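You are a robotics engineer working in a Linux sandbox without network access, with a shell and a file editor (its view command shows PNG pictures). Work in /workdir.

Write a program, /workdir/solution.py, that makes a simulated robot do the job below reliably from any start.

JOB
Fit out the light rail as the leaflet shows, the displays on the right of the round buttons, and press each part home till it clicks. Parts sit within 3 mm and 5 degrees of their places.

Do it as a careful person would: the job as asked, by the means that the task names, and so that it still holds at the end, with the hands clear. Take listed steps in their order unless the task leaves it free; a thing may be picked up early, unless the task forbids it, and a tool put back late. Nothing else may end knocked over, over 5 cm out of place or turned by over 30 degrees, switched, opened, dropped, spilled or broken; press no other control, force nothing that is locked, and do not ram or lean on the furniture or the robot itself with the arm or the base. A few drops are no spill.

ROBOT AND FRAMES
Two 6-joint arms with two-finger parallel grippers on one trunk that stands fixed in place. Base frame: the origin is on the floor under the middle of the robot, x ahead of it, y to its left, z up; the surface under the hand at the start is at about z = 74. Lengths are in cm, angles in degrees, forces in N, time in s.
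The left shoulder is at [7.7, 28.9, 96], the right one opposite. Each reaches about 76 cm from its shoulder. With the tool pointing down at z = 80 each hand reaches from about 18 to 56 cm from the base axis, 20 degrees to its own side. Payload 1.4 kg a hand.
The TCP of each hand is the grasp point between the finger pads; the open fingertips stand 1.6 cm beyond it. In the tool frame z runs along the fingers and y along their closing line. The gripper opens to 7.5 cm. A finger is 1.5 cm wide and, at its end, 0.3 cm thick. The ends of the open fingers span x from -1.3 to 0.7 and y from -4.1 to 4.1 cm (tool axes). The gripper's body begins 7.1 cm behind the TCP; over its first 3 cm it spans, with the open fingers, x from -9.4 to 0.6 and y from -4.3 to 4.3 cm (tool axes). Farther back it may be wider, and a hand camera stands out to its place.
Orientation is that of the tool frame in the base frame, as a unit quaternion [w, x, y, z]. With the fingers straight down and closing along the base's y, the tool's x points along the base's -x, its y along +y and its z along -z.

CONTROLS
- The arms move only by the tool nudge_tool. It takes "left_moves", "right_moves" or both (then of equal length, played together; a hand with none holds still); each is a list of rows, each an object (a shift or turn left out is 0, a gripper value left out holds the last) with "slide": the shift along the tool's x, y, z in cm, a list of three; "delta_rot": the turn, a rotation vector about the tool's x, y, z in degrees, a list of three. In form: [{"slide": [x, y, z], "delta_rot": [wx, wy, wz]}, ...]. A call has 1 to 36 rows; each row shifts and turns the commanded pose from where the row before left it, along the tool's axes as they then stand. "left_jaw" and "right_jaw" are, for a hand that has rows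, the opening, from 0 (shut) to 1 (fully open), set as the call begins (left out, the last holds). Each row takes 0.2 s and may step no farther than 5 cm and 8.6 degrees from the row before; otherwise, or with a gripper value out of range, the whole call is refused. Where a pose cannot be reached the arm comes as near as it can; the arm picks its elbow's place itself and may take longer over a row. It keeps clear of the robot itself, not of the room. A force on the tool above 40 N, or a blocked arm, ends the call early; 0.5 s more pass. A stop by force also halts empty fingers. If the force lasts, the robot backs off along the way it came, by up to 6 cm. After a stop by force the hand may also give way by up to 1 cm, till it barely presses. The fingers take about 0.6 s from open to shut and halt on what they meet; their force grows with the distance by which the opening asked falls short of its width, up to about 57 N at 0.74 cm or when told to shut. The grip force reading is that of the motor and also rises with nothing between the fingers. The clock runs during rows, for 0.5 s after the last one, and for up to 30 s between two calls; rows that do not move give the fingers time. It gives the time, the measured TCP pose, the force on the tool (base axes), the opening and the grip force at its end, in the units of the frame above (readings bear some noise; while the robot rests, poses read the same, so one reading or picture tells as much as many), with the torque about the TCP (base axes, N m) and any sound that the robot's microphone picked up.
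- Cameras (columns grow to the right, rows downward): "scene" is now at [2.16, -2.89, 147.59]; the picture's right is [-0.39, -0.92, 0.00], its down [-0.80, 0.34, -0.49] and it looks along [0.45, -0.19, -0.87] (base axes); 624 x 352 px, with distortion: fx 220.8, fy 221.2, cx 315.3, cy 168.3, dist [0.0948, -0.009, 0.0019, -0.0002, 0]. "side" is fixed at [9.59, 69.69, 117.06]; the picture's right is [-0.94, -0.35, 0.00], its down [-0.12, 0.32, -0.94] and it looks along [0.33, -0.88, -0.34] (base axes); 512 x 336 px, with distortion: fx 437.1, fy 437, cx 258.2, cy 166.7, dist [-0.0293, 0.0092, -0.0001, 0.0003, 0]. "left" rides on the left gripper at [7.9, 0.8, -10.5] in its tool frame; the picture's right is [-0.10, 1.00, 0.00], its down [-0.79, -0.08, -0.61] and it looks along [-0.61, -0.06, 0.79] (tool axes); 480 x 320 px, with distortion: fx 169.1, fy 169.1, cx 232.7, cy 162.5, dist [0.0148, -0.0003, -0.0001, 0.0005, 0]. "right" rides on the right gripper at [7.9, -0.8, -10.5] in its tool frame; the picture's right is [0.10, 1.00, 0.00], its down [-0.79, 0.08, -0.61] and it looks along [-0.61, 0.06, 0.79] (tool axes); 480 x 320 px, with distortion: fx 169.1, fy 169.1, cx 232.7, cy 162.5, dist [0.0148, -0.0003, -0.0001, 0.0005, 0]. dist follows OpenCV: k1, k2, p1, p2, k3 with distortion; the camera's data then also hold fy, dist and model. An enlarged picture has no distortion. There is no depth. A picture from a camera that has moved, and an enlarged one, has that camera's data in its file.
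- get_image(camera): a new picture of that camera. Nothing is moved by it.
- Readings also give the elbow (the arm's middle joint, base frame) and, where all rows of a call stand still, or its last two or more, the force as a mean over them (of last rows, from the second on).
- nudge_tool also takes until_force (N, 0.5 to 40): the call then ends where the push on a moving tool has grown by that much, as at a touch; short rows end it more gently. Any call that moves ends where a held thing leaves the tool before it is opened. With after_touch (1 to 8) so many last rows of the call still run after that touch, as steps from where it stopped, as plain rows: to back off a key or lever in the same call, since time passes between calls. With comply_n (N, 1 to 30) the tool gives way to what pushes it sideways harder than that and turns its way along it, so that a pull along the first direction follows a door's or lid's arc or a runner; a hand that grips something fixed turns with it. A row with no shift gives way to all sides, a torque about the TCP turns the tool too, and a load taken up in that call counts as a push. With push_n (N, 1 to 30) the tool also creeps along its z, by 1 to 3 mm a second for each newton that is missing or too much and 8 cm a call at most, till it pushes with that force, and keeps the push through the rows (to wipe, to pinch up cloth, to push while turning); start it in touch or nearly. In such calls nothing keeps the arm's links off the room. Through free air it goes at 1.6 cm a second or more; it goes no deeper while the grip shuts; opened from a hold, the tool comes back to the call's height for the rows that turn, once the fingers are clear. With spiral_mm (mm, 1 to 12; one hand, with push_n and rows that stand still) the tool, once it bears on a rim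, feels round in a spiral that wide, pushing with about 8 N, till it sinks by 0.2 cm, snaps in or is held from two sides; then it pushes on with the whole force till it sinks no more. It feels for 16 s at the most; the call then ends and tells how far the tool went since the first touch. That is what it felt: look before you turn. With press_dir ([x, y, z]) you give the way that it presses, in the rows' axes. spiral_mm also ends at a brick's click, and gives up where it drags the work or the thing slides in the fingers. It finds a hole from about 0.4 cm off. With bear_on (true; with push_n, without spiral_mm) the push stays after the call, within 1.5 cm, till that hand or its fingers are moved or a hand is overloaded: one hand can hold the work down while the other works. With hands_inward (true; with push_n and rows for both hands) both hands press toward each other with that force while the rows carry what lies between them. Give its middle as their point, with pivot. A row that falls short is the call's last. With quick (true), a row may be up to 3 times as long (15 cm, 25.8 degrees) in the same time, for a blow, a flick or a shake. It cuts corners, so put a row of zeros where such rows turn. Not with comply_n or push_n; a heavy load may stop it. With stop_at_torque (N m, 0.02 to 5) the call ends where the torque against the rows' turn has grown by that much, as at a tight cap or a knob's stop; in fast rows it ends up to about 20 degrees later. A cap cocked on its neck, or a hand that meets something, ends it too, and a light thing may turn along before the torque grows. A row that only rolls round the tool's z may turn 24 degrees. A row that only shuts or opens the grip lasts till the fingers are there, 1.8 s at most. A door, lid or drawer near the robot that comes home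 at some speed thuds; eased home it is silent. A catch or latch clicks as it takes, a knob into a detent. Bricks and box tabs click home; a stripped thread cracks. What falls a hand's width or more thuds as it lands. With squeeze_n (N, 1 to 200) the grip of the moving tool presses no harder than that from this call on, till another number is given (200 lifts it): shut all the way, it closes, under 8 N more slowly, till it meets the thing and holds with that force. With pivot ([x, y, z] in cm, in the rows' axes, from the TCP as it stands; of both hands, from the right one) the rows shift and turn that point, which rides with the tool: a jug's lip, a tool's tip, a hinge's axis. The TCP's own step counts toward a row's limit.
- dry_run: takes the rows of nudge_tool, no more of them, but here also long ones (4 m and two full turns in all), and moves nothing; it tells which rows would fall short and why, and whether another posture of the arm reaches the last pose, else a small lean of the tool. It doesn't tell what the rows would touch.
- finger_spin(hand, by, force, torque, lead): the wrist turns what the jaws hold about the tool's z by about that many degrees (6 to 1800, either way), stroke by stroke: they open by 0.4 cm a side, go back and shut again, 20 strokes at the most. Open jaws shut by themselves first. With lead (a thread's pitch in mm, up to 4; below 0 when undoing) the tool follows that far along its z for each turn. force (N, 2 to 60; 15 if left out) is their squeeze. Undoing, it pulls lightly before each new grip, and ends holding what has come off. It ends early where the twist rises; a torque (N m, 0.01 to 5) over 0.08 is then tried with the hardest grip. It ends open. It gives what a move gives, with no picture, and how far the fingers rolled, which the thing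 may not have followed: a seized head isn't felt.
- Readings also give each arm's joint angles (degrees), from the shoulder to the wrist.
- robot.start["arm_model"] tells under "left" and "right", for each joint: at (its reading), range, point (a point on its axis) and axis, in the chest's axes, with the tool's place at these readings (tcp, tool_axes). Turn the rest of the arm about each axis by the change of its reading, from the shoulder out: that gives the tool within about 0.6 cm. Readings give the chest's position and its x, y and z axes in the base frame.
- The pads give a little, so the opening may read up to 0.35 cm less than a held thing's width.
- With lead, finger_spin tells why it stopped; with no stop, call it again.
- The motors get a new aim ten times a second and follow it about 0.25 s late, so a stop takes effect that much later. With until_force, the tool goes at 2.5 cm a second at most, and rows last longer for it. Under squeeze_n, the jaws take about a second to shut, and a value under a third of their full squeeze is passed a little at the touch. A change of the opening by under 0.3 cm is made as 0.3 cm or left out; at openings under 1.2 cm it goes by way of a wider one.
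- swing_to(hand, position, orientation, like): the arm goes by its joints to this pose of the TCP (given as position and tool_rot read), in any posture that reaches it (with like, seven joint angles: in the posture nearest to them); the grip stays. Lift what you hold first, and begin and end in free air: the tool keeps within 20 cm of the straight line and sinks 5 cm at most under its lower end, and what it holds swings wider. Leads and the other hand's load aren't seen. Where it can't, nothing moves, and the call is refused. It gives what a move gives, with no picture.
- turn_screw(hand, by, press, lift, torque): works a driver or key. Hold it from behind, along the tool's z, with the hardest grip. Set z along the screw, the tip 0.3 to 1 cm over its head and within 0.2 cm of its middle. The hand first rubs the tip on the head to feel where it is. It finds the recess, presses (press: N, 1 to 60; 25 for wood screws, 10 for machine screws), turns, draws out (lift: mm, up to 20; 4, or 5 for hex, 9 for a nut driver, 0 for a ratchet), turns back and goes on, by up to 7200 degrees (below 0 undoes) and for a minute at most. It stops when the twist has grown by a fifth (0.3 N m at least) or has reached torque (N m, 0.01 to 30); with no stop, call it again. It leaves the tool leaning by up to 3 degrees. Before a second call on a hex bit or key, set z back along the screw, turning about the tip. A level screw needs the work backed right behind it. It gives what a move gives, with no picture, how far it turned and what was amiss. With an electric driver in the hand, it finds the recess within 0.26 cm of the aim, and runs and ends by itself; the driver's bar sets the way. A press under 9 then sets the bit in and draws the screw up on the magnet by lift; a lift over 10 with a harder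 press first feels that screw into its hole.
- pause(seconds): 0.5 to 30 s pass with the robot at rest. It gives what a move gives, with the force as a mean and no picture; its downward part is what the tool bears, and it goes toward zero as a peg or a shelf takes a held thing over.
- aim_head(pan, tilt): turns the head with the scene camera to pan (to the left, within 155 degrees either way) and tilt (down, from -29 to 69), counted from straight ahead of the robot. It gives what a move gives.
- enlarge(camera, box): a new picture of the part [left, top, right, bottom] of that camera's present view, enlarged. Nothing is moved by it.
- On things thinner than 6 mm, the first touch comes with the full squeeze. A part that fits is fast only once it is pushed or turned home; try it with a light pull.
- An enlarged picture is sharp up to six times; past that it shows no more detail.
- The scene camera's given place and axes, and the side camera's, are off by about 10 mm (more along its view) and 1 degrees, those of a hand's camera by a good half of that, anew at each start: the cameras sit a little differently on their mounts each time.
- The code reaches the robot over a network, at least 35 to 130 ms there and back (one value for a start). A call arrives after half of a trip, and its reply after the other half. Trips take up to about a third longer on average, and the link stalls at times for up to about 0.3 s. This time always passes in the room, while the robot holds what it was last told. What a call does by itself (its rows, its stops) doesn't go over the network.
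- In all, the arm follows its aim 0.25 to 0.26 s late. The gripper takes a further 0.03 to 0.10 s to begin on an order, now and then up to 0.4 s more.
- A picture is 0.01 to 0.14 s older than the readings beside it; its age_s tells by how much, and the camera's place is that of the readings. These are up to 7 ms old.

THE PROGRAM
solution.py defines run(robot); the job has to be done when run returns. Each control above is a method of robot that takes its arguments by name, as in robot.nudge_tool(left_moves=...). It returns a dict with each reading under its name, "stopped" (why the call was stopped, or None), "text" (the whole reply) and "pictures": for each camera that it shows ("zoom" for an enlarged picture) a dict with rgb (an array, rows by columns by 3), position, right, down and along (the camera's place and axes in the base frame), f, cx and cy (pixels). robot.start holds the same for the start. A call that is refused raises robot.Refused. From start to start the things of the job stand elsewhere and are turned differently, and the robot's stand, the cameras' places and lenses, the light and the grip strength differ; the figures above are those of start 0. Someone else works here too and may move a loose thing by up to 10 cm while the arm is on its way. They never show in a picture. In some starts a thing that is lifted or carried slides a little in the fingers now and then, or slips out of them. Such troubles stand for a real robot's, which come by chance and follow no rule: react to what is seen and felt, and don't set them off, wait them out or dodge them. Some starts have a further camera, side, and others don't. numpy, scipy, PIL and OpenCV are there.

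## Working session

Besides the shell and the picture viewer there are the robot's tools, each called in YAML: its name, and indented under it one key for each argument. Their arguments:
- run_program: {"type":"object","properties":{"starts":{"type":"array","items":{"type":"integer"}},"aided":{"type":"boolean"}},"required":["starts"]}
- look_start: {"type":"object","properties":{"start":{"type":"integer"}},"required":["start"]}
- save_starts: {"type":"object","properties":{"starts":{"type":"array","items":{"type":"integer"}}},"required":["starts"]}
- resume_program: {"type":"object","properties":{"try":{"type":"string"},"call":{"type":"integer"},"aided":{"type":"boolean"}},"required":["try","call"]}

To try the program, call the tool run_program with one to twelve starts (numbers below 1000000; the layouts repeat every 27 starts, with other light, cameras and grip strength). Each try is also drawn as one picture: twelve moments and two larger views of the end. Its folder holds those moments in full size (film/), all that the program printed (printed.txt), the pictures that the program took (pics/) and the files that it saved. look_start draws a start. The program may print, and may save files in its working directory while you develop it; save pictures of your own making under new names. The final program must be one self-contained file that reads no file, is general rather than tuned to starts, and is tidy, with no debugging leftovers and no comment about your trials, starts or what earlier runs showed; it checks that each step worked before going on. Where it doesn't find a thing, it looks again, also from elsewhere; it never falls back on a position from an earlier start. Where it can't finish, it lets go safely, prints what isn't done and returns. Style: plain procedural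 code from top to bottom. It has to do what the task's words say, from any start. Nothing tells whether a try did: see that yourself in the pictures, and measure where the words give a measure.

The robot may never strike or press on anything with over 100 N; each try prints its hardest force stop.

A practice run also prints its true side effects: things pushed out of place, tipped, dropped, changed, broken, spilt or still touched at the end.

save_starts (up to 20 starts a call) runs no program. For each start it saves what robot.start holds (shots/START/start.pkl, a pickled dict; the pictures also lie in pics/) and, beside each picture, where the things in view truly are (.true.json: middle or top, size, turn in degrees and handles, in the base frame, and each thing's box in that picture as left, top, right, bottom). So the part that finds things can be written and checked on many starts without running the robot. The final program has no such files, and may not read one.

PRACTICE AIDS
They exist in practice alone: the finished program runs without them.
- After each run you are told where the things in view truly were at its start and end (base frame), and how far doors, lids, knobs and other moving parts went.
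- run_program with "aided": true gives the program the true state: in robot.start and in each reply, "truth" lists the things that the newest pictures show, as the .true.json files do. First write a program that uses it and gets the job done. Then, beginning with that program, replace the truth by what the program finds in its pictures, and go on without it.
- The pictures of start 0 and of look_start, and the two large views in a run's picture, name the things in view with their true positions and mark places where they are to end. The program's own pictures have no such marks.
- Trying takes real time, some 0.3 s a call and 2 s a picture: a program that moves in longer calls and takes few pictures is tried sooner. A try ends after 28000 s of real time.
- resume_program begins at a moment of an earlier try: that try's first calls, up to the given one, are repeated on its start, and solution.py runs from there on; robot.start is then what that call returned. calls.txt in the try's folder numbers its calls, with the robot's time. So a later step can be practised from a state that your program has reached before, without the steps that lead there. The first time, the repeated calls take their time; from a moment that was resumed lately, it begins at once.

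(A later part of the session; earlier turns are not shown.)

```bash
cd /workdir; for d in runs/026_*; do echo "== $d leads $(grep -c ' lead ' $d/out.txt) lost $(grep -c LOST $d/out.txt)"; [ $d = runs/026_start148 ] || grep -E "STOP|REACH|UNSEEN|GONE|pop|thud|pressed 30|REFUSED|pluck " $d/out.txt | grep -v "it sank\|left the tool" | sed 's/  */ /g' | cut -c1-120; done; OMP_NUM_THREADS=1 python w5.py '026_*' | sed 's/, / /g' | head -40; grep -E "(left|right) [0-9inf.]+ (True|False)|LOST|UNSEEN|GONE|pop|thud|pluck|drag|DONE|SURVEY|STRAY" runs/026_start148/out.txt | sed 's/  */ /g' | cut -c1-100
```

```text
== runs/026_start136 leads 10 lost 0
== runs/026_start138 leads 1 lost 0
== runs/026_start140 leads 12 lost 0
== runs/026_start141 leads 7 lost 0
== runs/026_start142 leads 5 lost 0
== runs/026_start145 leads 3 lost 2
== runs/026_start146 leads 2 lost 2
== runs/026_start148 leads 9 lost 3
== runs/026_start149 leads 1 lost 3
[78] SOUND pop
== runs/026_start150 leads 1 lost 1
== runs/026_start151 leads 1 lost 3
== runs/026_start152 leads 9 lost 0
026_start136 blue module left 0
    [349] off [-0.14 0.09 3.28] true ([-0.1 0.1 3.0] 2 -91.0)
    [352] off [-0.2 -0.15 2.08] true ([-0.1 -0.2 1.8] 2 -90.0)
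    [356] off [0.25 0.03 2.39] true ([0.3 -0.0 2.1] 1 -90.0)
    [360] off [0.17 -0.01 2.48] true ([0.3 -0.0 2.1] 1 -90.0)
    [364] off [-0.14 -0.19 1.53] true ([-0.0 -0.2 1.2] 1 -90.0)
    [368] off [-0.15 -0.03 1.65] true ([-0.1 -0.1 1.3] 1 -90.0)
    [372] off [-0.12 0.06 1.72] true ([-0.0 0.0 1.4] 1 -90.0)
    [376] off [0.05 0.06 1.64] true ([0.1 -0.0 1.3] 1 -90.0)
    [377] pushed [0.05 0.08 1.54] true ([0.1 -0.0 1.3] 1 -90.0)
    [378] spiral [-0.4 -0.16 1.37] true ([-0.0 -0.1 1.1] 4 -88.0)
026_start136 blue module left 0
    [388] off [-0.17 -0.08 3.24] true ([-0.0 -0.1 2.9] 3 -90.0)
    [391] off [0.14 0.14 2.25] true ([0.3 0.1 1.9] 3 -90.0)
    [395] off [0.03 -0.16 2.14] true ([0.2 -0.2 1.7] 3 -90.0)
    [398] off [0.09 0.05 1.69] true ([0.2 -0.0 1.3] 3 -90.0)
    [401] off [0.08 0.07 1.72] true ([0.2 -0.0 1.3] 3 -90.0)
    [402] pushed [0.11 0.13 1.65] true ([0.2 -0.0 1.3] 3 -90.0)
    [403] spiral [0.15 0.01 1.28] true ([0.1 -0.0 0.8] 11 -89.0)
026_start136 red module left -5
    [468] off [-0.0 -0.15 3.22] true ([0.1 -0.2 3.1] 1 -90.0)
    [471] off [0.05 -0.06 2.08] true ([0.2 -0.1 1.9] 1 -90.0)
    [474] off [0.11 -0.03 1.48] true ([0.2 -0.0 1.4] 1 -90.0)
    [478] off [0.04 -0.0 1.51] true ([0.2 -0.0 1.4] 1 -90.0)
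    [481] off [0.04 -0.01 1.49] true ([0.2 -0.0 1.4] 1 -90.0)
    [482] pushed [0.03 0.03 1.39] true ([0.2 -0.0 1.4] 1 -90.0)
    [483] spiral [-0.2 -0.79 1.05] true ([-0.1 -0.7 0.9] 3 -89.0)
026_start141 zone controller left -10
    [533] off [-0.18 -0.17 3.03] true ([-0.2 -0.2 2.9] 0 -90.0)
    [536] off [0.04 -0.01 2.13] true ([0.1 -0.0 2.0] 1 -90.0)
    [539] off [0.08 0.05 1.82] true ([0.1 -0.0 1.8] 1 -90.0)
    [542] off [0.08 0.05 1.8] true ([0.1 -0.0 1.7] 1 -90.0)
    [543] pushed [0.09 0.03 1.82] true ([0.1 -0.0 1.7] 1 -90.0)
    [544] spiral [-0.02 -0.08 1.48] true ([0.1 -0.1 1.5] 6 -89.0)
026_start142 zone controller left -10
    [526] off [-0.13 -0.22 3.4] true ([-0.1 -0.3 3.2] 1 -91.0)
    [529] off [0.1 -0.01 2.06] true ([0.2 -0.0 1.9] 1 -91.0)
    [532] off [0.19 0.03 1.86] true ([0.2 -0.0 1.8] 1 -90.0)
    [536] off [0.15 0.04 1.85] true ([0.2 -0.0 1.7] 2 -90.0)
    [540] off [0.03 -0.07 1.88] true ([0.1 -0.1 1.7] 2 -90.0)
[56] blank cover right 0.15 True [-5, -5] [ 42.74 -36.74] [49.22 -4.12]
[90] DONE blank cover
[93] blank cover right 0.00 True [0, 0] [ 35.48 -35.81] [ 49.35 -14.02]
[128] DONE blank cover
[131] blank cover right 0.23 True [-5, -5] [ 55.83 -16.02] [ 49.47 -23.92]
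[164] DONE blank cover
[168] end terminator left 6.75 False [15, 15] [52.78 32.35] [29.81 11.08]
[188] end terminator right 3.98 True [-45, 45] [29.73 11.59] [ 49.59 -33.86]
[223] DONE end terminator
[227] end terminator left 8.88 False [-25, -25] [59.75 10.27] [29.45 0.95]
[248] end terminator right 5.47 True [-45, 45] [30.73 2.2 ] [49.02 11.98]
[273] DONE end terminator
[277] blue module right 0.65 True [-15, -15] [ 51.31 -43.55] [49.16 0.83]
[348] blue module right 0.65 True [-15, -15] [ 51.4 -43.62] [49.16 0.83]
[381] DONE blue module
[384] yellow module right 0.00 True [0, 0] [ 38.43 -19.93] [ 49.41 -18.97]
[417] DONE yellow module
[422] green module right 2.76 True [-15, -15] [42.86 -3.05] [ 49.53 -28.89]
[427] green module left 3.77 False [-5, -5] [43.24 -2.74] [ 30. -10.]
[432] green module right 2.81 True [-15, -15] [42.87 -3.03] [ 49.53 -28.89]
[437] green module left 3.77 False [-5, -5] [43.21 -2.75] [ 30. -10.]
[442] green module right 2.77 True [-15, -15] [42.86 -3.04] [ 49.53 -28.89]
[447] green module left 3.67 False [-5, -5] [43.2 -2.77] [ 30. -10.]
[452] green module right 2.75 True [-15, -15] [42.86 -3.04] [ 49.53 -28.89]
[457] green module left 3.81 False [-5, -5] [43.21 -2.77] [ 30. -10.]
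[462] green module right 2.72 True [-15, -15] [42.84 -3.05] [ 49.53 -28.89]
[467] green module left 3.64 False [-5, -5] [43.18 -2.73] [ 30. -10.]
[472] green module right 2.88 True [-15, -15] [42.88 -3.05] [ 49.53 -28.89]
[477] green module left 3.64 False [-5, -5] [43.19 -2.82] [ 30. -10.]
[480] zone controller right 2.71 False [-5, -5] [ 55.62 -32.79] [30. 0.]
[499] zone controller left 0.07 True [-5, -5] [29.81 -0.43] [49.08 7.28]
[573] DONE zone controller
[576] beacon left 6.04 False [0, 0] [42.98 19.43] [29.1 8.44]
[595] beacon left 3.48 True [-45, 45] [29. 8.31] [49.06 8.48]
[624] SOUND thud
[641] SOUND pop
[648] LOST
[658] GONE zone controller 0.08
[658] STRAY zone controller [49.31 7.5 77.5 ]
[658] SURVEY [('beacon', [58.0, -43.0, 76.0, -96.0, 47.0, 96.0]), ('zone controller', [49.0, 7.0, 76
[662] pluck [49.31 7.5 77.5 ] [np.float64(6.11312478195088), np.float64(0.2079648909900868), np.floa
[666] plucked 4.02
[680] SURVEY [('beacon', [58.0, -43.0, 76.0, -96.0, 47.0, 96.0]), ('zone controller', [29.0, -10.0, 
[683] beacon right 6.07 False [-15, -15] [ 57.91 -42.9 ] [41.69 8.62]
[702] beacon left 3.39 True [-45, 45] [41.6 7.66] [49.06 8.48]
[750] LOST
[760] STRAY beacon [49.68 6.23 77.5 ]
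[760] SURVEY [('zone controller', [29.0, -10.0, 75.0, 0.0, -0.0, -89.0]), ('beacon', [48.0, 6.0, 78.
[764] pluck [49.68 6.23 77.5 ] [np.float64(5.223872386199886), np.float64(0.2000000000000114), np.fl
[770] plucked 4.21
[783] SURVEY [('beacon', [39.0, 8.0, 76.0, 26.0, 87.0, -26.0]), ('zone controller', [29.0, -10.0, 75
[786] beacon left 5.89 False [0, 0] [38.96 7.9 ] [41.38 9.16]
[806] beacon left 3.39 True [-45, 45] [41.97 8.84] [49.06 8.48]
[847] SOUND pop
[853] LOST
[864] GONE end terminator -1.00
[864] STRAY beacon [48.77 6.49 77.5 ]
[864] SURVEY [('end terminator', [56.0, 8.0, 75.0, -111.0, 28.0, 111.0]), ('zone controller', [29.0,
[868] pluck [48.77 6.49 77.5 ] [np.float64(4.33684147871341), np.float64(0.3), np.float64(19.8229847
[874] plucked 4.17
[887] SURVEY [('beacon', [40.0, 8.0, 76.0, -127.0, 1.0, 127.0]), ('end terminator', [56.0, 8.0, 75.0
[891] pluck [39.21 7.77 75.1 ] [np.float64(3.1853965581348014), np.float64(0.30000000000363797), np.
[895] plucked 2.96
[909] SURVEY [('beacon', [41.0, 8.0, 76.0, 127.0, 1.0, -127.0]), ('end terminator', [56.0, 8.0, 75.0
[912] beacon left 3.74 True [-45, 45] [41.33 7.85] [49.06 8.48]
[964] beacon left 3.78 True [-45, 45] [41.16 8.06] [49.06 8.48]
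[1028] SURVEY [('beacon', [41.0, 8.0, 76.0, 127.0, 2.0, -127.0]), ('end terminator', [56.0, 8.0, 75.
[1031] end terminator left 6.86 False [-15, -15] [53.93 9.28] [29.45 11.05]
[1049] end terminator right 5.78 True [-45, 45] [30.86 11.93] [49.02 11.98]
[1054] end terminator right 5.68 True [-45, 45] [31.49 12.59] [49.02 11.98]
[1096] DONE end terminator
[1099] red module left 8.75 False [-50, -50] [70.95 9.5 ] [30. 2.]
[1119] red module right 0.00 True [0, 0] [30.49 2.09] [49.28 -9.07]
[1153] DONE red module
[1156] green module left 3.42 False [-5, -5] [43.12 -2.68] [30. 2.]
[1161] green module right 2.95 True [-10, -10] [42.93 -3.02] [ 49.53 -28.89]
[1166] green module left 3.74 False [-5, -5] [43.23 -2.74] [30. 2.]
[1171] green module right 2.85 True [-15, -15] [42.88 -3.04] [ 49.53 -28.89]
[1176] green module left 3.86 False [-5, -5] [43.27 -2.76] [30. 2.]
[1181] green module right 2.86 True [-15, -15] [42.88 -3.02] [ 49.53 -28.89]
[1186] green module left 3.67 False [-5, -5] [43.2 -2.76] [30. 2.]
[1191] green module right 2.73 True [-15, -15] [42.84 -3.04] [ 49.53 -28.89]
[1196] green module left 3.66 False [-5, -5] [43.19 -2.81] [30. 2.]
[1201] green module right 2.70 True [-15, -15] [42.84 -3.02] [ 49.53 -28.89]
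[1206] green module left 3.82 False [-5, -5] [43.24 -2.79] [30. 2.]
[1211] green module right 2.80 True [-15, -15] [42.87 -3. ] [ 49.53 -28.89]
[1214] zone controller left 0.07 True [-5, -5] [29.58 -9.83] [49.08 7.28]
[1251] DONE zone controller
[1254] beacon left 3.77 True [-45, 45] [41.29 8.21] [49.06 8.48]
[1300] DONE beacon
[1308] SURVEY []
[1311] green module left 3.82 False [-5, -5] [43.23 -2.85] [ 30. -10.]
[1316] green module right 2.77 True [-15, -15] [42.86 -3.04] [ 49.53 -28.89]
[1321] green module left 3.66 False [-5, -5] [43.19 -2.74] [ 30. -10.]
[1326] green module right 2.67 True [-15, -15] [42.83 -3.04] [ 49.53 -28.89]
[1331] green module left 3.84 False [-5, -5] [43.22 -2.77] [ 30. -10.]
[1336] green module right 2.83 True [-15, -15] [42.87 -3.04] [ 49.53 -28.89]
[1341] green module left 3.62 False [-5, -5] [43.19 -2.76] [ 30. -10.]
[1346] green module right 2.85 True [-10, -10] [42.9 -3.03] [ 49.53 -28.89]
[1351] green module right 3.88 True [-20, -20] [43.27 -2.79] [ 49.53 -28.89]
[1389] DONE green module
[1406] SURVEY []
```

```bash
cd /workdir && ls && wc -l src/p*.py && cat src/pd_job.py
```

```text
__pycache__
a_.py
c1.py
cand.py
cand2.py
ch.py
dev
dg.py
fin.sh
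final_017.py
fk.py
g1.py
g2.py
h1.py
h2.py
h3.py
h4.py
h5.py
h6.py
h7.py
jj.py
k.py
ld.py
lf.py
mk.sh
mkcell.py
ml.py
mo.py
mont.py
o1.txt
o2.txt
og.sh
oi.py
ov.py
pics
pr.py
pv.py
rp.py
rq.py
runs
sc.py
shots
sl.py
snap0.py
solution.py
src
src_010
src_012
src_013
src_014
src_016
src_018
src_025
src_026
st.py
start0
sv.py
sw.py
t1.py
t2.py
t3.py
t4.py
t5.py
t6.py
t7.py
t8.py
t9.py
tb.py
td.py
tr.py
tt.py
u1.py
u2.py
u3.py
u4.py
u5.py
u6.py
u6b.py
u7.py
u8.py
u9.py
ua.py
ub.py
uc.py
ud.py
ue.py
uf.py
ug.py
uh.py
ui.py
uj.py
v
w1.py
w2.py
w3.py
w4.py
w5.py
x1.py
x2.py
ze.py
ze2.py
ze3.py
   61 src/p1_geom.py
   54 src/p2_shapes.py
  152 src/p3_pic.py
  138 src/p4_fit.py
  188 src/p5_find.py
   88 src/p6_arm.py
   74 src/p7_hand.py
  142 src/p8_move.py
  148 src/p9_survey.py
   99 src/pa_cal.py
  108 src/pb_plan.py
  386 src/pc_do.py
  165 src/pd_job.py
 1803 total
# ---------------------------------------------------------------- the job

ROUNDS = 5
AWKWARD = 9.5
HEAD_AIMS = [(-5, 55), (-15, 60), (5, 50)]


def look_over(cell):
    """Park both hands, check the seats that are in doubt and survey the bench anew."""
    for hand in SIDES:
        park(cell, hand)
    view, finished = scene_views(cell)[1], not open_seats(cell)
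    cell["upset"] = False
    for seat in cell["seats"]:
        in_doubt = seat["filled"] and (finished or seat["shaken"])
        if in_doubt and presence(view, seat) < (-0.1 if seat["shape"]["colour"] in HUES else 0.18):
            trace("GONE", seat["shape"]["name"], presence(view, seat))
            seat["filled"] = False
            cell["tumbled"].add(seat["shape"]["name"])
    survey(cell, view)
    trace("SURVEY", [(p["shape"]["name"], twist(p["pose"]).round().tolist()) for p in cell["loose"] if p["shape"]["name"] in cell["tumbled"]])


def perched_parts(cell):
    return [part for part in cell["loose"] if part.get("perched")]


def take_stock(cell):
    """Look the bench over, and take off whatever has fallen on the rail."""
    look_over(cell)
    for attempt in range(3):
        if perched_parts(cell):
            part = perched_parts(cell)[-(attempt // 2)]
            cell["tumbled"].add(part["shape"]["name"])
            pluck(cell, part, attempt == 1)
            look_over(cell)


def search_by_hand(cell, shape):
    """Look over the bench with the hands' cameras for a part that the scene camera doesn't show."""
    cell["tumbled"].add(shape["name"])
    for y, x in product((-48, -28, -8, 16, 40), (68, 50, 32)):
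        part = {"shape": shape, "pose": frame((x, y, TABLE + PLUG)), "seen by": []}
        if inspect(cell, nearest_hand((x, y)), part):
            cell["loose"].append(part)
            return


def carry(cell, plan, seat):
    """Carry out one leg of a plan. If the part slips away on it, cell["upset"] is set."""
    if take(cell, plan):
        if plan["final"] and fit_part(cell, plan, seat):
            trace("DONE", seat["shape"]["name"])
            return
        if holding(cell, plan) and set_down(cell, plan, plan["source" if plan["final"] else "target"]):
            return
    if "held" in plan:
        trace("LOST")
        let_go(cell, plan["hand"], plan["part"])
        cell["upset"] = True


def fill_seat(cell, seat, patient):
    """Bring a part to the seat and press it home. If patient, one that lies awkwardly is left for later."""
    shape, mishaps, misfits = seat["shape"], [], 0
    for _ in range(12):
        if any(norm((part["pose"] - seat["pose"])[:2, 3]) < 7 for part in perched_parts(cell)):
            return
        plans = [plan_transfer(cell, part, seat["pose"]) for part in cell["loose"]
                 if part["shape"] is shape and not part.get("perched")]
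        plan = min(plans, key=lambda option: option["cost"], default=None)
        if plan is None or (patient and plan["cost"] > AWKWARD and shape["name"] not in cell["tumbled"]):
            return
        part, centre = plan["part"], middle(shape, plan["part"]["pose"])
        hand = plan["hand"] if np.isfinite(plan["cost"]) else nearest_hand(centre)
        stuck = sum(norm(centre - place) < 2.5 for place in mishaps)
        if stuck in (2, 4):
            (pluck if stuck == 2 else drag)(cell, part)
            cell["upset"] = True
        elif inspect(cell, hand, part, plan["source"] @ plan["grasp"]):
            plan = plan_transfer(cell, part, seat["pose"])
            trace(shape["name"], plan["hand"], plan["cost"], plan["final"], tilts(plan), plan["source"][:2, 3], plan["target"][:2, 3])
            if np.isinf(plan["cost"]):
                mishaps.append(centre)
                drag(cell, part)
            elif part["seen by"][:1] == [plan["hand"]]:
                carry(cell, plan, seat)
                misfits += "seen" in plan and not cell["upset"]
        else:
            trace("UNSEEN", shape["name"])
            cell["upset"] = True
        if cell["upset"]:
            mishaps.append(centre)
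            cell["tumbled"].add(shape["name"])
            take_stock(cell)
        if seat["filled"] or misfits == 2 or stuck > 4:
            return


def must_wait(cell, seat, patient):
    """The beacon needs the controller; a module would hem in a cover's open seat beside it."""
    near = [other["shape"] for other in open_seats(cell) if norm((other["pose"] - seat["pose"])[:2, 3]) < 5.5]
    if seat["shape"] is BEACON:
        return any(shape is CONTROLLER for shape in near)
    return patient and seat["shape"] is not COVER and any(shape is COVER for shape in near)


def prepare(cell):
    """Find the rail, the leaflet and the parts, and calibrate both hands. Returns what went wrong, or None."""
    for hand in SIDES:
        park(cell, hand)
    for pan, tilt in HEAD_AIMS:
        cell["robot"].aim_head(pan=pan, tilt=tilt)
        cell["scene error"] = np.eye(4)
        wide, sharp = scene_views(cell)
        modules = find_rail(cell, wide, sharp) and find_leaflet(cell, wide)
        if modules:
            break
    else:
        return "the rail or the leaflet can't be made out"
    cell["seats"] = list_seats(cell, modules)
    survey(cell, sharp)
    for hand in SIDES:
        if not (calibrate(cell, hand, 0) or calibrate(cell, hand, 3)):
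            return f"the {hand} hand's camera can't make out the rail"
        trace(True, cell[hand]["errors"])
    return None


def fit_out(cell):
    """Fill the seats round by round, till every part has clicked and is seen in its place."""
    for round_number in range(ROUNDS):
        for seat in cell["seats"]:
            if not seat["filled"] and not must_wait(cell, seat, round_number < ROUNDS - 2):
                if round_number and not any(part["shape"] is seat["shape"] for part in cell["loose"]):
                    search_by_hand(cell, seat["shape"])
                fill_seat(cell, seat, round_number == 0)
        if not open_seats(cell):
            for seat in cell["seats"]:
                if seat["shaken"] and seat["shape"] is not CONTROLLER:  # The controller is pressed through the beacon.
                    press_home(cell, seat)
        take_stock(cell)
        if not open_seats(cell):
            return None
    return "not every part could be found, reached and pressed home"


def run(robot):
    cell = new_cell(robot)
    try:
        trouble = prepare(cell) or fit_out(cell)
    except robot.Refused as refusal:
        trouble = f"the robot refused a call ({refusal})"
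    for hand in SIDES:
        if cell[hand]["loaded"]:
            lower(cell, hand)
            let_go(cell, hand)
    trace("OPEN", trouble)
    if trouble:
        missing = ", ".join(seat["shape"]["name"] for seat in open_seats(cell)) if cell["seats"] else "all parts"
        print(f"Not done: {trouble}. Still to be fitted: {missing}.")
    else:
        print("Done: every part has clicked home on the rail.")
```

```bash
cd /workdir && cat src/pc_do.py
```

```text
# ---------------------------------------------------------------- taking a part

PLAY = np.array([1, 0.2, 1, 3, 5, 3])
# A small and a large slide in the fingers: how much better it must fit, its spread, and the (x, z, pitch) to try.
SLIDES = [(0.15, 0.2 * PLAY, [(-0.25, -0.2, 0), (0, 0, 0), (0.25, 0.2, 0)]),
          (0.33, np.array([1, 0.05, 1, 0.7, 12, 0.7]), list(product((-0.6, 0, 0.6), (-0.3, 0.5), (-12, 0, 12))))]


def leaning_poses(hand, point, leans, rolls):
    """Tool poses at a point, leant outward from the arm's base and rolled."""
    facing = frame(point, (0, 0, heading(point - arm_base(hand))))
    return np.array([facing @ frame(degrees=(0, -lean, 0)) @ frame(degrees=(0, 0, roll)) @ DOWN
                     for lean, roll in product(leans, rolls)])


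def seek(cell, hand, part):
    """The best match of a loose part in the hand's camera, near its known place or else farther off; or None."""
    shape, centre = part["shape"], middle(part["shape"], part["pose"])
    others, tumbled = all_things(cell, part), shape["name"] in cell["tumbled"]
    match = locate_part(look(cell, hand, centre, 2.4), shape, centre, 3, others, 0.4, tumbled)
    if match is None or match["share"] < 0.6:
        match = locate_part(look(cell, hand), shape, centre, 12, others, 0.4, tumbled)
        if match is not None:
            centre = middle(shape, match["pose"])
            match = locate_part(look(cell, hand, centre, 2.4), shape, centre, 3, others, 0.4, tumbled)
    return match


def inspect(cell, hand, part, like=DOWN):
    """Find a loose part from steeply above, with the tool turned much like a given pose, or else from another side."""
    shape, centre = part["shape"], middle(part["shape"], part["pose"])
    tools = leaning_poses(hand, centre, range(-15, 61, 15), range(-100, 101, 20))
    tools = np.concatenate([tools @ frame(back) for back in ((-0.7, 0, -11), (3.5, 0, -9))])
    eyes = (tools @ cell[hand]["mount"])[:, :3, 3] - centre
    eyes /= norm(eyes, axis=1, keepdims=True)
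    room = clearance(tools, hand_spheres(OPENING), all_things(cell, part))
    spare = reach_margin(cell, hand, tools)
    alike = (tools[:, :3, :3] * like[:3, :3]).sum(axis=(1, 2))
    merit = 5 * eyes[:, 2] + 0.3 * alike + np.minimum(spare, 6) + 5 * np.minimum(room, 2)
    make_way(cell, hand)
    set_jaws(cell, hand, OPENING)
    for _ in range(2):
        best = np.argmax(merit)
        if room[best] < 0.8 or spare[best] < -25:
            break
        travel(cell, hand, tools[best])
        match = seek(cell, hand, part)
        if match is not None:
            trace("  seen", twist(inv(part["pose"]) @ nearest_twin(shape, match["pose"], part["pose"])), match["quality"], match["share"])
            shift = norm(middle(shape, match["pose"]) - centre)
            part["seen by"] = [] if shift > 3 else [hand] + (part["seen by"] if shift < 0.6 else [])
            part["pose"] = match["pose"]
            return True
        merit -= 5 * ramp(eyes @ eyes[best], 0.85, 0.95)
    return False


def holding(cell, plan):
    return abs(cell[plan["hand"]]["jaws"] + 0.1 - grip_width(plan["part"]["shape"], plan["grasp"])) < 0.4


def push(cell, hand, force, steps=(STILL,) * 8, **options):
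    """Press straight down with a force."""
    nudge(cell, hand, steps, push_n=force, press_dir=(-tool_pose(cell, hand)[2, :3]).tolist(), **options)


def lower(cell, hand):
    """Sink gently till the hand, or what it holds, bears on something."""
    for _ in range(12):
        height = cell[hand]["read"][2, 3]
        push(cell, hand, 4, [STILL] * 20)
        trace("  lower", height - cell[hand]["read"][2, 3], last()[hand + "_wrist_force"])
        if height - cell[hand]["read"][2, 3] < 1.2:
            return


def lift(cell, hand, height):
    move(cell, hand, raised(tool_pose(cell, hand), height), 0.8, 2)


def let_go(cell, hand, part=None):
    """Open the jaws as wide as there is room for, and draw back."""
    tool, others = tool_pose(cell, hand), all_things(cell, part)
    widths = np.minimum(cell[hand]["jaws"] + JAW_GAP + np.arange(0, 2.1, 0.5), OPENING)
    room = np.array([clearance(tool[None], hand_spheres(width), others, -np.inf)[0] for width in widths])
    set_jaws(cell, hand, widths[room > min(room[0], 0.8) - 0.05].max())
    move(cell, hand, hover_pose(tool_pose(cell, hand)))


def track_held(cell, plan, view, doubt):
    """Measure the part's pose in the fingers; only a clearly better fit is taken for a slide."""
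    tool = tool_pose(cell, plan["hand"])
    things, pivot = [(plan["part"]["shape"], tool @ plan["held"])], tool @ frame(PAD)
    fit = fit_edges([view], things, pivot, doubt * PLAY, (0.35, 0.2, 0.12, 0.1))
    trace("  held", twist(inv(pivot) @ fit["motion"] @ pivot), fit["share"], fit["count"])
    for gain, spread, slides in SLIDES:
        if fit["share"] < 0.92 - gain:
            fits = [fit_edges([view], things, pivot, spread, (0.1 + gain, 0.2, 0.15, 0.1),
                              start=pivot @ frame((x, 0, z), (0, pitch, 0)) @ inv(pivot)) for x, z, pitch in slides]
            merits = [one["share"] - 0.1 * norm(twist(inv(pivot) @ one["motion"] @ pivot) / spread) for one in fits]
            slid = fits[np.argmax(merits)]
            trace("  slid", gain, twist(inv(pivot) @ slid["motion"] @ pivot), slid["share"], slid["count"])
            if slid["share"] > max(fit["share"] + gain, 0.6):
                fit = slid
    plan["held"] = inv(tool) @ fit["motion"] @ tool @ plan["held"]


def look_at_held(cell, plan):
    return look(cell, plan["hand"], middle(plan["part"]["shape"], tool_pose(cell, plan["hand"]) @ plan["held"]))


def grip(cell, plan, tool):
    """Come down to a tool pose, shut the jaws on the part and lift it. Returns whether the hand holds it."""
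    hand = plan["hand"]
    set_jaws(cell, hand, grip_width(plan["part"]["shape"], plan["grasp"]) + JAW_GAP)
    if move(cell, hand, raised(tool, 1.2) @ frame((0, 0, -1)), tolerance=0.4):
        move(cell, hand, tool, 0.7, 0.2)
        trace("  at", twist(inv(tool) @ tool_pose(cell, hand)), last()[hand + "_wrist_force"])
        set_jaws(cell, hand, 0)
    trace("  shut", cell[hand]["jaws"])
    plan["held"] = frame((inv(tool_pose(cell, hand)) @ tool)[:3, 3] * [1, 0, 1]) @ inv(plan["grasp"])
    if holding(cell, plan):
        move(cell, hand, raised(tool, 1.5), 0.7)
        move(cell, hand, hover_pose(tool))
    if holding(cell, plan):
        track_held(cell, plan, look_at_held(cell, plan), 0.25)
    return holding(cell, plan)


def take(cell, plan):
    """Check that the part still lies as seen, grip it and lift it. Returns whether the hand holds it."""
    hand, part, grasp, source = plan["hand"], plan["part"], plan["grasp"], plan["source"]
    shape, centre = part["shape"], middle(part["shape"], source)
    if not travel(cell, hand, hover_pose(source @ grasp)):
        return False
    fit = fit_edges([look(cell, hand, centre)], [(shape, source)], frame(centre),
                    np.array([0.17, 0.17, 0.3, 0.3, 0.3, 1.5]), (0.6, 0.35, 0.2, 0.15), all_things(cell, part))
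    trace("  check", twist(inv(frame(centre)) @ fit["motion"] @ frame(centre)), fit["share"])
    if fit["share"] > 0.55:
        source = fit["motion"] @ source
    elif part["seen by"][:2] != [hand, hand]:
        return False
    return grip(cell, plan, source @ grasp)


def set_down(cell, plan, target):
    """Stand the held part on the table. Returns whether it stayed in the fingers till then."""
    hand, part = plan["hand"], plan["part"]
    travel(cell, hand, hover_pose(target @ inv(plan["held"])), (part["shape"], plan["held"]))
    if not holding(cell, plan):
        return False
    track_held(cell, plan, look_at_held(cell, plan), 0.1)
    move(cell, hand, raised(target @ inv(plan["held"]), 0.9))
    if not holding(cell, plan):
        return False
    lower(cell, hand)
    trace("  down", twist(inv(target) @ tool_pose(cell, hand) @ plan["held"]), last()[hand + "_wrist_force"])
    let_go(cell, hand, part)
    part["pose"] = target
    return True


# ---------------------------------------------------------------- shifting a part that can't be gripped

def touching_pose(cell, hand, point, others):
    """The handiest pose of the shut hand that has its lowest tip at a point, or None; and its merit."""
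    tools = np.array([tool @ frame((0.3 + 0.8 * np.clip(8 * tool[2, 0], -1, 1), 0, -1.5))
                      for tool in leaning_poses(hand, point, range(0, 71, 5), range(-90, 91, 15))])
    spare = reach_margin(cell, hand, np.array([tools, raised(tools, 2.5), hover_pose(tools)])).min(axis=0)
    room = clearance(tools, hand_spheres(0), others)
    merit = (0.15 * np.minimum(spare, 10) + 4 * np.minimum(room, 0.8) - tools[:, 2, 2]) * (spare > 1) * (room > 0.15)
    return (tools[np.argmax(merit)] if merit.any() else None), merit.max()


def drag(cell, part):
    """Draw a part on the table into better reach or into the open, with the shut fingers laid over its far edge."""
    shape, others = part["shape"], all_things(cell, part)
    centre, ways = middle(shape, part["pose"]), lathe([(1, 0)])
    hand = nearest_hand(centre)
    ends = centre + 5 * ways
    awkward = np.maximum(norm((ends - arm_base(hand))[:, :2], axis=1) - 45, 0) + np.maximum(30 - ends[:, 0], 0)
    spheres = part_spheres(shape, part["pose"])
    room = np.array([clearance(np.array([frame(length * way) for way in ways]), spheres, others, -np.inf)
                     for length in (1.5, 3, 5)])
    way = ways[np.argmax(np.minimum(room.min(axis=0), 1.5) + 0.05 * room[-1] - 0.55 * awkward)]
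    to_edge = np.min((shape["high"] - shape["low"]) / 2 / (np.abs(way @ part["pose"][:3, :3]) + 1e-6))
    top = moved(part["pose"], shape["body"])[:, 2].max()
    tools = (touching_pose(cell, hand, np.r_[(centre - offset * way)[:2], top], others)[0]
             for offset in np.arange(to_edge + 1.2, -0.6 * to_edge, -0.4))
    tool = next((tool for tool in tools if tool is not None), None)
    trace("  drag", way, None if tool is None else (tool[:3, 3] - centre, solve_joints(hand, tool)))
    if tool is None:
        return
    cell["tumbled"].add(shape["name"])
    make_way(cell, hand)
    set_jaws(cell, hand, 0)
    if travel(cell, hand, hover_pose(tool)) and move(cell, hand, raised(tool, 0.6), tolerance=0.3):
        push(cell, hand, 2)
        push(cell, hand, 2, straight(inv(tool) @ frame(5.5 * way) @ tool, 0.4))
        part["pose"] = frame(4 * way) @ part["pose"]
    lift(cell, hand, 4)


def pluck(cell, part, lengthwise=False):
    """Grip a part that rests askew or on the rail by its outline alone, and lay it on the mat."""
    others = all_things(cell, part)
    points, spots = find_stray(cell, part["shape"], others), free_spots(cell, part)
    if points is None or not spots:
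        return
    centre = points.mean(axis=0)
    hand, base = nearest_hand(centre), arm_base(nearest_hand(centre))
    choices = product(range(0, 360, 10), np.arange(-0.4, 1.3, 0.2), (-8, 0, 8), range(-30, 31, 10))
    tools = np.array([frame(centre, (0, 0, yaw)) @ frame((0, 0, rise), (roll, pitch, 0)) @ DOWN @ frame(-PAD)
                      for yaw, rise, roll, pitch in choices])
    widths = np.ptp(points[::10] @ turn((0, 0, 90 * lengthwise)) @ tools[:, :3, 1].T, axis=0)
    room = np.min([clearance(tools, hand_spheres(opening), others) for opening in (2, 4.5, OPENING)], axis=0)
    spare = np.minimum(reach_margin(cell, hand, tools), reach_margin(cell, hand, raised(tools, 5)))
    merit = 20 * np.minimum(room, 0.15) + np.minimum(spare, 4) - 2 * widths - 2 * tools[:, 2, 3] - 4 * tools[:, 2, 2]
    tool = come_over(cell, hand, tools[np.argmax(merit)], OPENING)
    trace("  pluck", centre, [x[np.argmax(merit)] for x in (widths, room, spare)], twist(tools[np.argmax(merit)] @ DOWN))
    if tool is None:
        return
    if move(cell, hand, raised(tool, 2), tolerance=0.4) and move(cell, hand, tool, 0.7, 0.15):
        set_jaws(cell, hand, 0)
    lift(cell, hand, 5)
    trace("  plucked", cell[hand]["jaws"])
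    if cell[hand]["loaded"]:
        goals = np.array([spot @ frame((0, 0, 6), (0, 0, heading(spot[:3, 3] - base) - heading(centre - base)))
                          for spot in spots]) @ frame(-centre) @ tool
        travel(cell, hand, goals[np.argmax(reach_margin(cell, hand, goals))], (part["shape"], inv(tool) @ part["pose"]))
        lower(cell, hand)
        let_go(cell, hand, part)


# ---------------------------------------------------------------- fitting a part

def sight_rail(cell, views, place, seen, doubt, blockers):
    """Where the pictures show a place on the rail that was last seen at a given pose."""
    things = [(shape, seen @ inv(place) @ pose) for shape, pose in fixed_things(cell)]
    spread = doubt * np.array([1, 1, 1, 2, 2, 2])
    fit = fit_edges(views, things, seen, spread, (doubt + 0.15, 0.25, 0.15, 0.1), blockers)
    trace("  rail", twist(inv(place) @ fit["motion"] @ seen), fit["share"], fit["count"])
    return fit["motion"] @ seen


def come_over(cell, hand, tool, opening):
    """Hover over a tool pose. Returns it, shifted to suit where the hand's camera sees the rail; or None."""
    make_way(cell, hand)
    set_jaws(cell, hand, opening)
    if not travel(cell, hand, hover_pose(tool)):
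        return None
    place = frame(moved(tool, (0, 0, 2)))
    views = [look(cell, hand), look(cell, hand, place[:3, 3])]
    return frame((sight_rail(cell, views, place, place, 0.3, loose_things(cell)) - place)[:3, 3]) @ tool


def sight_seat(cell, plan, doubt):
    """Measure the held part and its seat in the same pictures. Returns how far the part is from home."""
    hand, shape, place = plan["hand"], plan["part"]["shape"], plan["target"]
    views = [look(cell, hand), look(cell, hand, moved(place, (0, 0, 1)))]
    track_held(cell, plan, views[1], 0.06)
    pose = tool_pose(cell, hand) @ plan["held"]
    blockers = [(shape, pose), (shape, pose @ frame((0, 0, -PLUG)))] + loose_things(cell, plan["part"])
    plan["seen"] = sight_rail(cell, views, place, plan["seen"], doubt, blockers)
    trace("  off", twist(inv(plan["seen"]) @ pose))
    return (inv(plan["seen"]) @ pose)[:3, 3]


def line_up(cell, plan):
    """Bring the held part just above its seat by eye. Returns whether it is there."""
    hand, shape, plan["seen"] = plan["hand"], plan["part"]["shape"], plan["target"]
    hover, lead = hover_pose(raised(plan["target"], 1) @ inv(plan["held"])), 0
    if not (travel(cell, hand, hover, (shape, plan["held"])) and holding(cell, plan)):
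        return False
    sight_seat(cell, plan, 0.4)
    for height in (3.2, 2.1, 1.25, 1.2) if is_long(shape) else (2.3, 1.3, 1.2, 1.2):
        for _ in range(3):
            tool = raised(plan["seen"] @ frame((lead, 0, 0)), height) @ inv(plan["held"])
            if not (move(cell, hand, tool, 1) and holding(cell, plan)):
                return False
            along, across, above = sight_seat(cell, plan, 0.08)
            catches_on_neighbour = is_long(shape) and abs(along) > 0.1 and 1.25 < above < 2.7
            if not catches_on_neighbour:
                break
            lead -= 0.7 * along
            trace("  lead", lead)
            lift(cell, hand, 0.8)
        if above < PLUG + 0.7 and np.hypot(along, across) < 0.1:
            break
    return np.hypot(along, across) < 0.45


def sits_in(cell, plan):
    if not holding(cell, plan):
        return False
    along, across, above = sight_seat(cell, plan, 0.3)
    return max(np.hypot(along, across), above) < 0.55


def insert(cell, plan):
    """Push the held part into its seat. Returns whether it went in; cell["clicked"] tells if it is home."""
    hand = plan["hand"]
    for _ in range(2):
        cell["clicked"] = False
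        if not line_up(cell, plan):
            return False
        upright = tool_pose(cell, hand)[2, 2] < -0.9
        push(cell, hand, 14)
        trace("  pushed", twist(inv(plan["seen"]) @ tool_pose(cell, hand) @ plan["held"]), last()[hand + "_wrist_force"], extra(cell))
        if not cell["clicked"] and (upright or not sits_in(cell, plan)):
            push(cell, hand, 26, spiral_mm=6)
            trace("  spiral", twist(inv(plan["seen"]) @ tool_pose(cell, hand) @ plan["held"]), last()[hand + "_wrist_force"], extra(cell))
        push(cell, hand, 3, [STILL] * 4)
        if cell["clicked"] or sits_in(cell, plan):
            return True
        lift(cell, hand, 2)
    return False


def press_with_tips(cell, seat):
    """Press on a flat top with the shut fingertips, clear of any button."""
    point = moved(seat["pose"], (1.0 if is_long(seat["shape"]) else 0, 0, seat["shape"]["high"][2]))
    options = {hand: touching_pose(cell, hand, point, fixed_things(cell, seat) + cell["obstacles"]) for hand in SIDES}
    hand = max(SIDES, key=lambda side: options[side][1] + 0.001 * (side == nearest_hand(point)))
    tool = None if options[hand][0] is None else come_over(cell, hand, options[hand][0], 0)
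    if tool is None:
        return
    if move(cell, hand, raised(tool, 1.2), tolerance=0.25):
        for force in (20, 30):
            push(cell, hand, force)
            trace("  pressed", force, (tool_pose(cell, hand) - tool)[:3, 3], last()[hand + "_wrist_force"])
            wedged = tool_pose(cell, hand)[2, 3] > tool[2, 3] + 0.35
            if cell["clicked"] or wedged:
                break
    lift(cell, hand, 3.5)


def press_in_grip(cell, seat):
    """Grip a part in its seat from as straight above as can be, and push it down."""
    grasps, poses = list_grasps(seat["shape"]), twins(seat["shape"], seat["pose"])
    costs = stance_costs(cell, seat, poses, grasps, True).reshape(len(poses), len(SIDES), len(grasps))
    twin, side, grasp = np.unravel_index(np.argmin(costs), costs.shape)
    hand, opening = list(SIDES)[side], grip_width(seat["shape"], grasps[grasp]) + JAW_GAP
    tool = come_over(cell, hand, poses[twin] @ grasps[grasp], opening) if np.isfinite(costs.min()) else None
    trace("  regrip", hand, costs.min(), solve_joints(hand, poses[twin] @ grasps[grasp]), twist(grasps[grasp] @ DOWN))
    if tool is None:
        return
    if move(cell, hand, raised(tool, 2), tolerance=0.4) and move(cell, hand, tool, 0.7, 0.15):
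        set_jaws(cell, hand, 0)
        trace("  shut", cell[hand]["jaws"], tr())
        for force in (14, 22, 30):
            push(cell, hand, force)
            trace("  gpressed", force, twist(inv(tool) @ tool_pose(cell, hand)), np.array(last()[hand + "_wrist_force"]) @ tool[:3, :3], tr())
            if cell["clicked"]:
                break
        push(cell, hand, 3, [STILL] * 4)
    let_go(cell, hand, seat)


def press_home(cell, seat):
    """Press the part in a seat till it clicks. Fingertips would slide off the beacon's dome."""
    cell["clicked"], seat["shaken"] = seat["clicked"] and not seat["shaken"], False
    (press_in_grip if seat["shape"] is BEACON else press_with_tips)(cell, seat)
    seat["clicked"] |= cell["clicked"]


def fit_part(cell, plan, seat):
    """Put the held part into its seat. Returns whether it clicked; if not, the hand holds it again where it can."""
    hand, part = plan["hand"], plan["part"]
    if not insert(cell, plan):
        return False
    tool = tool_pose(cell, hand)
    let_go(cell, hand, part)
    cell["loose"] = [other for other in cell["loose"] if other is not part]
    seat.update(filled=True, clicked=cell["clicked"], shaken=False)
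    if not seat["clicked"] or is_long(part["shape"]):  # A long part can click while one end still stands proud.
        press_home(cell, seat)
    if not seat["clicked"]:
        make_way(cell, hand)
        if travel(cell, hand, hover_pose(tool)):
            grip(cell, plan, tool)
        cell["loose"].append(part)
    seat["filled"] = seat["clicked"]
    return seat["filled"]
```

```bash
cd /workdir && cat src/pb_plan.py; cat og.sh; cat fin.sh; cat mk.sh
```

```text
# ---------------------------------------------------------------- planning

PAD = np.array([-0.1, 0, 0.6])
TIP_CORNERS = [(-1.3, 0, 1.6), (0.7, 0, 1.6)]
JAW_GAP = 1.7
STAGING_COST = 2.5


def grip_width(shape, grasp):
    return np.abs(grasp[..., :3, 1]).round() @ np.ptp(np.vstack([shape["body"], shape["plug"]]), axis=0)


def list_grasps(shape):
    """Tool poses in the part's frame, each with the fingers as deep as the table and the rail allow."""
    centre, half = (shape["low"] + shape["high"]) / 2, (shape["high"] - shape["low"]) / 2
    closings = [frame(centre, (0, 0, yaw)) for yaw in range(0, 360, 180 if shape["round"] else 90)]
    closings += [frame(centre + [0, 0, shape["plug"][:, 2].min() / 2], (roll, 0, 0)) for roll in (-90, 90)]
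    grasps = []
    for closing, tilt in product(closings, range(-180, 180, 5)):
        grasp = closing @ frame(degrees=(0, tilt, 0)) @ DOWN @ frame(-PAD)
        way = grasp[:3, 2]
        tips = (moved(grasp, TIP_CORNERS) - centre) * np.sign(way)
        excess = np.maximum(tips.max(axis=0) - half + 0.25, 0) * (np.abs(way) > 0.45)
        grasps.append(frame(-np.sign(way) * excess) @ grasp)
    return np.array(grasps)


def hover_pose(tool):
    return raised(tool @ frame((0, 0, -3)), 2.5)


def stance_costs(cell, part, poses, grasps, seated):
    """How awkward it is to hold the part at each pose (rows) with each hand and grasp (columns)."""
    tools, widths = poses[:, None] @ grasps, grip_width(part["shape"], grasps)
    tilt = np.degrees(np.arccos(np.clip(-tools[..., 2, 2], -1, 1)))
    usable = (tilt < 63) & (np.abs(tools[..., 2, 1]) < 0.1)
    costs = np.full((len(SIDES),) + tilt.shape, np.inf)
    for cost, hand in zip(costs, SIDES):
        spare = np.minimum(reach_margin(cell, hand, tools[usable]), reach_margin(cell, hand, hover_pose(tools[usable])))
        cost[usable] = np.where(spare > 4, 3 * ramp(spare, 18, 4) ** 2, np.inf)
    for width in np.unique(widths[np.isfinite(costs).any(axis=(0, 1))]):
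        some = np.isfinite(costs).any(axis=0) & (widths == width)
        spheres = hand_spheres(width if seated else min(width + JAW_GAP, OPENING))
        known, unsure = (fixed_things(cell, part), []) if seated else ([], fixed_things(cell))
        floor = TABLE if seated else lowest(part["shape"], poses[0])
        gap = np.minimum(*(clearance(stance, spheres, unsure + loose_things(cell, part), -np.inf)
                           for stance in (tools[some], hover_pose(tools[some]))))
        free = (clearance(tools[some], spheres, known, floor) > 0.12) & (gap > 0)
        costs[:, some] += np.where(free, 3 * ramp(gap, 1.2, 0) ** 2, np.inf)
    insecure = (widths + JAW_GAP > OPENING) | (np.abs(grasps[:, 2, 1]) > 0.5)
    camera_low = tools[..., 2, 0] < 0
    return np.hstack(costs + insecure + (tilt / (np.where(camera_low, 20, 28) if seated else 50)) ** 2)


def free_spots(cell, part):
    """A few frames on the bare mat between the arms where the part may be set down."""
    spots = np.array([frame((x, y, TABLE)) for x in range(30, 62, 2) for y in range(-24, 25, 2)])
    room = clearance(raised(spots, 1), POINT, all_things(cell, part), -np.inf)
    room *= np.mean([in_sight(cell["mat"], project(cell["mat"], spots[:, :3, 3] + point)[0], 0)
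                     for point in lathe([(1.5, 0), (3, 0), (4.5, 0)])[::2]], axis=0) > 0.9
    distance = np.max([norm((spots[:, :3, 3] - arm_base(hand))[:, :2], axis=1) for hand in SIDES], axis=0)
    chosen = []
    for index in np.argsort(distance - 4 * np.minimum(room, 8)):
        if room[index] > 5 and len(chosen) < 4 and all(norm(spots[index] - spot) > 9 for spot in chosen):
            chosen.append(spots[index])
    return chosen


def staging_poses(cell, part):
    """Poses in which the part may be set down to be taken anew."""
    rests = resting_poses(part["shape"])
    if rests[0][2, :3] @ part["pose"][2, :3] > 0.9:
        rests = rests[:1]
    elif part["pose"][2, 2] < -0.9:  # Upside down, it is let go just short of its side and tips onto it.
        rests += [stood(part["shape"], tilt) for tilt in ((100, 0), (0, 100))]
    choices = product(free_spots(cell, part), range(0, 360, 20), rests)
    return np.array([spot @ frame(degrees=(0, 0, yaw)) @ rest for spot, yaw, rest in choices]).reshape(-1, 4, 4)


def plan_transfer(cell, part, seat):
    """The first leg of the easiest way of a part to its seat, by way of staging spots where need be."""
    grasps = list_grasps(part["shape"])
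    sources, targets = twins(part["shape"], part["pose"]), twins(part["shape"], seat)
    taking, fitting = stance_costs(cell, part, sources, grasps, False), stance_costs(cell, part, targets, grasps, True)
    leaving = fitting
    if (taking.min(axis=0) + fitting.min(axis=0)).min() > STAGING_COST:
        spots = staging_poses(cell, part)
        staging, targets = stance_costs(cell, part, spots, grasps, False), np.concatenate([targets, spots])
        for _ in range(4):
            onward = (staging + leaving.min(axis=0)).min(axis=1, keepdims=True)
            leaving = np.vstack([fitting, staging + STAGING_COST + onward])
    totals = taking.min(axis=0) + leaving.min(axis=0)
    best = np.argmin(totals)
    target = np.argmin(leaving[:, best])
    side, grasp = divmod(best, len(grasps))
    return {"cost": totals[best], "part": part, "hand": list(SIDES)[side], "grasp": grasps[grasp],
            "source": sources[np.argmin(taking[:, best])], "target": targets[target], "final": target < len(fitting)}


def list_seats(cell, modules):
    """The place of every part on the finished rail, the narrow ones before their wide neighbours."""
    row = [(COVER, x) for x, _ in POCKETS[2::2]] + [(TERMINATOR, RAIL_SPAN), (TERMINATOR, 0)]
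    row += [(module, x) for module, (x, _) in zip(modules, POCKETS[1::2])] + [(CONTROLLER, POCKETS[0][0])]
    places = [(shape, cell["rail"] @ frame((x, 0, 0))) for shape, x in row]
    places.append((BEACON, places[-1][1] @ SOCKET))
    return [dict(shape=shape, pose=pose, filled=False, clicked=False, shaken=False) for shape, pose in places]


#!/bin/bash
# og.sh run a b [width]
awk -v a=$2 -v b=$3 '{n=substr($1,2)+0; if(n>=a&&n<=b)print}' runs/$1/out.txt | sed 's/  */ /g' | cut -c1-${4:-190}
#!/bin/bash
cd /workdir; (cat dev/hdr.py; echo; echo; cat src/p*.py) | grep -v '^ *trace(' | sed -e :a -e '/^\n*$/{$d;N;ba' -e '}' > ${1:-solution.py}; python -m py_compile ${1:-solution.py}
#!/bin/bash
# usage: mk.sh [extra main]  -> development build
cd /workdir; (cat dev/hdr.py; echo; echo; cat src/p*.py $1 dev/wrap.py) > solution.py; python -m py_compile solution.py
```

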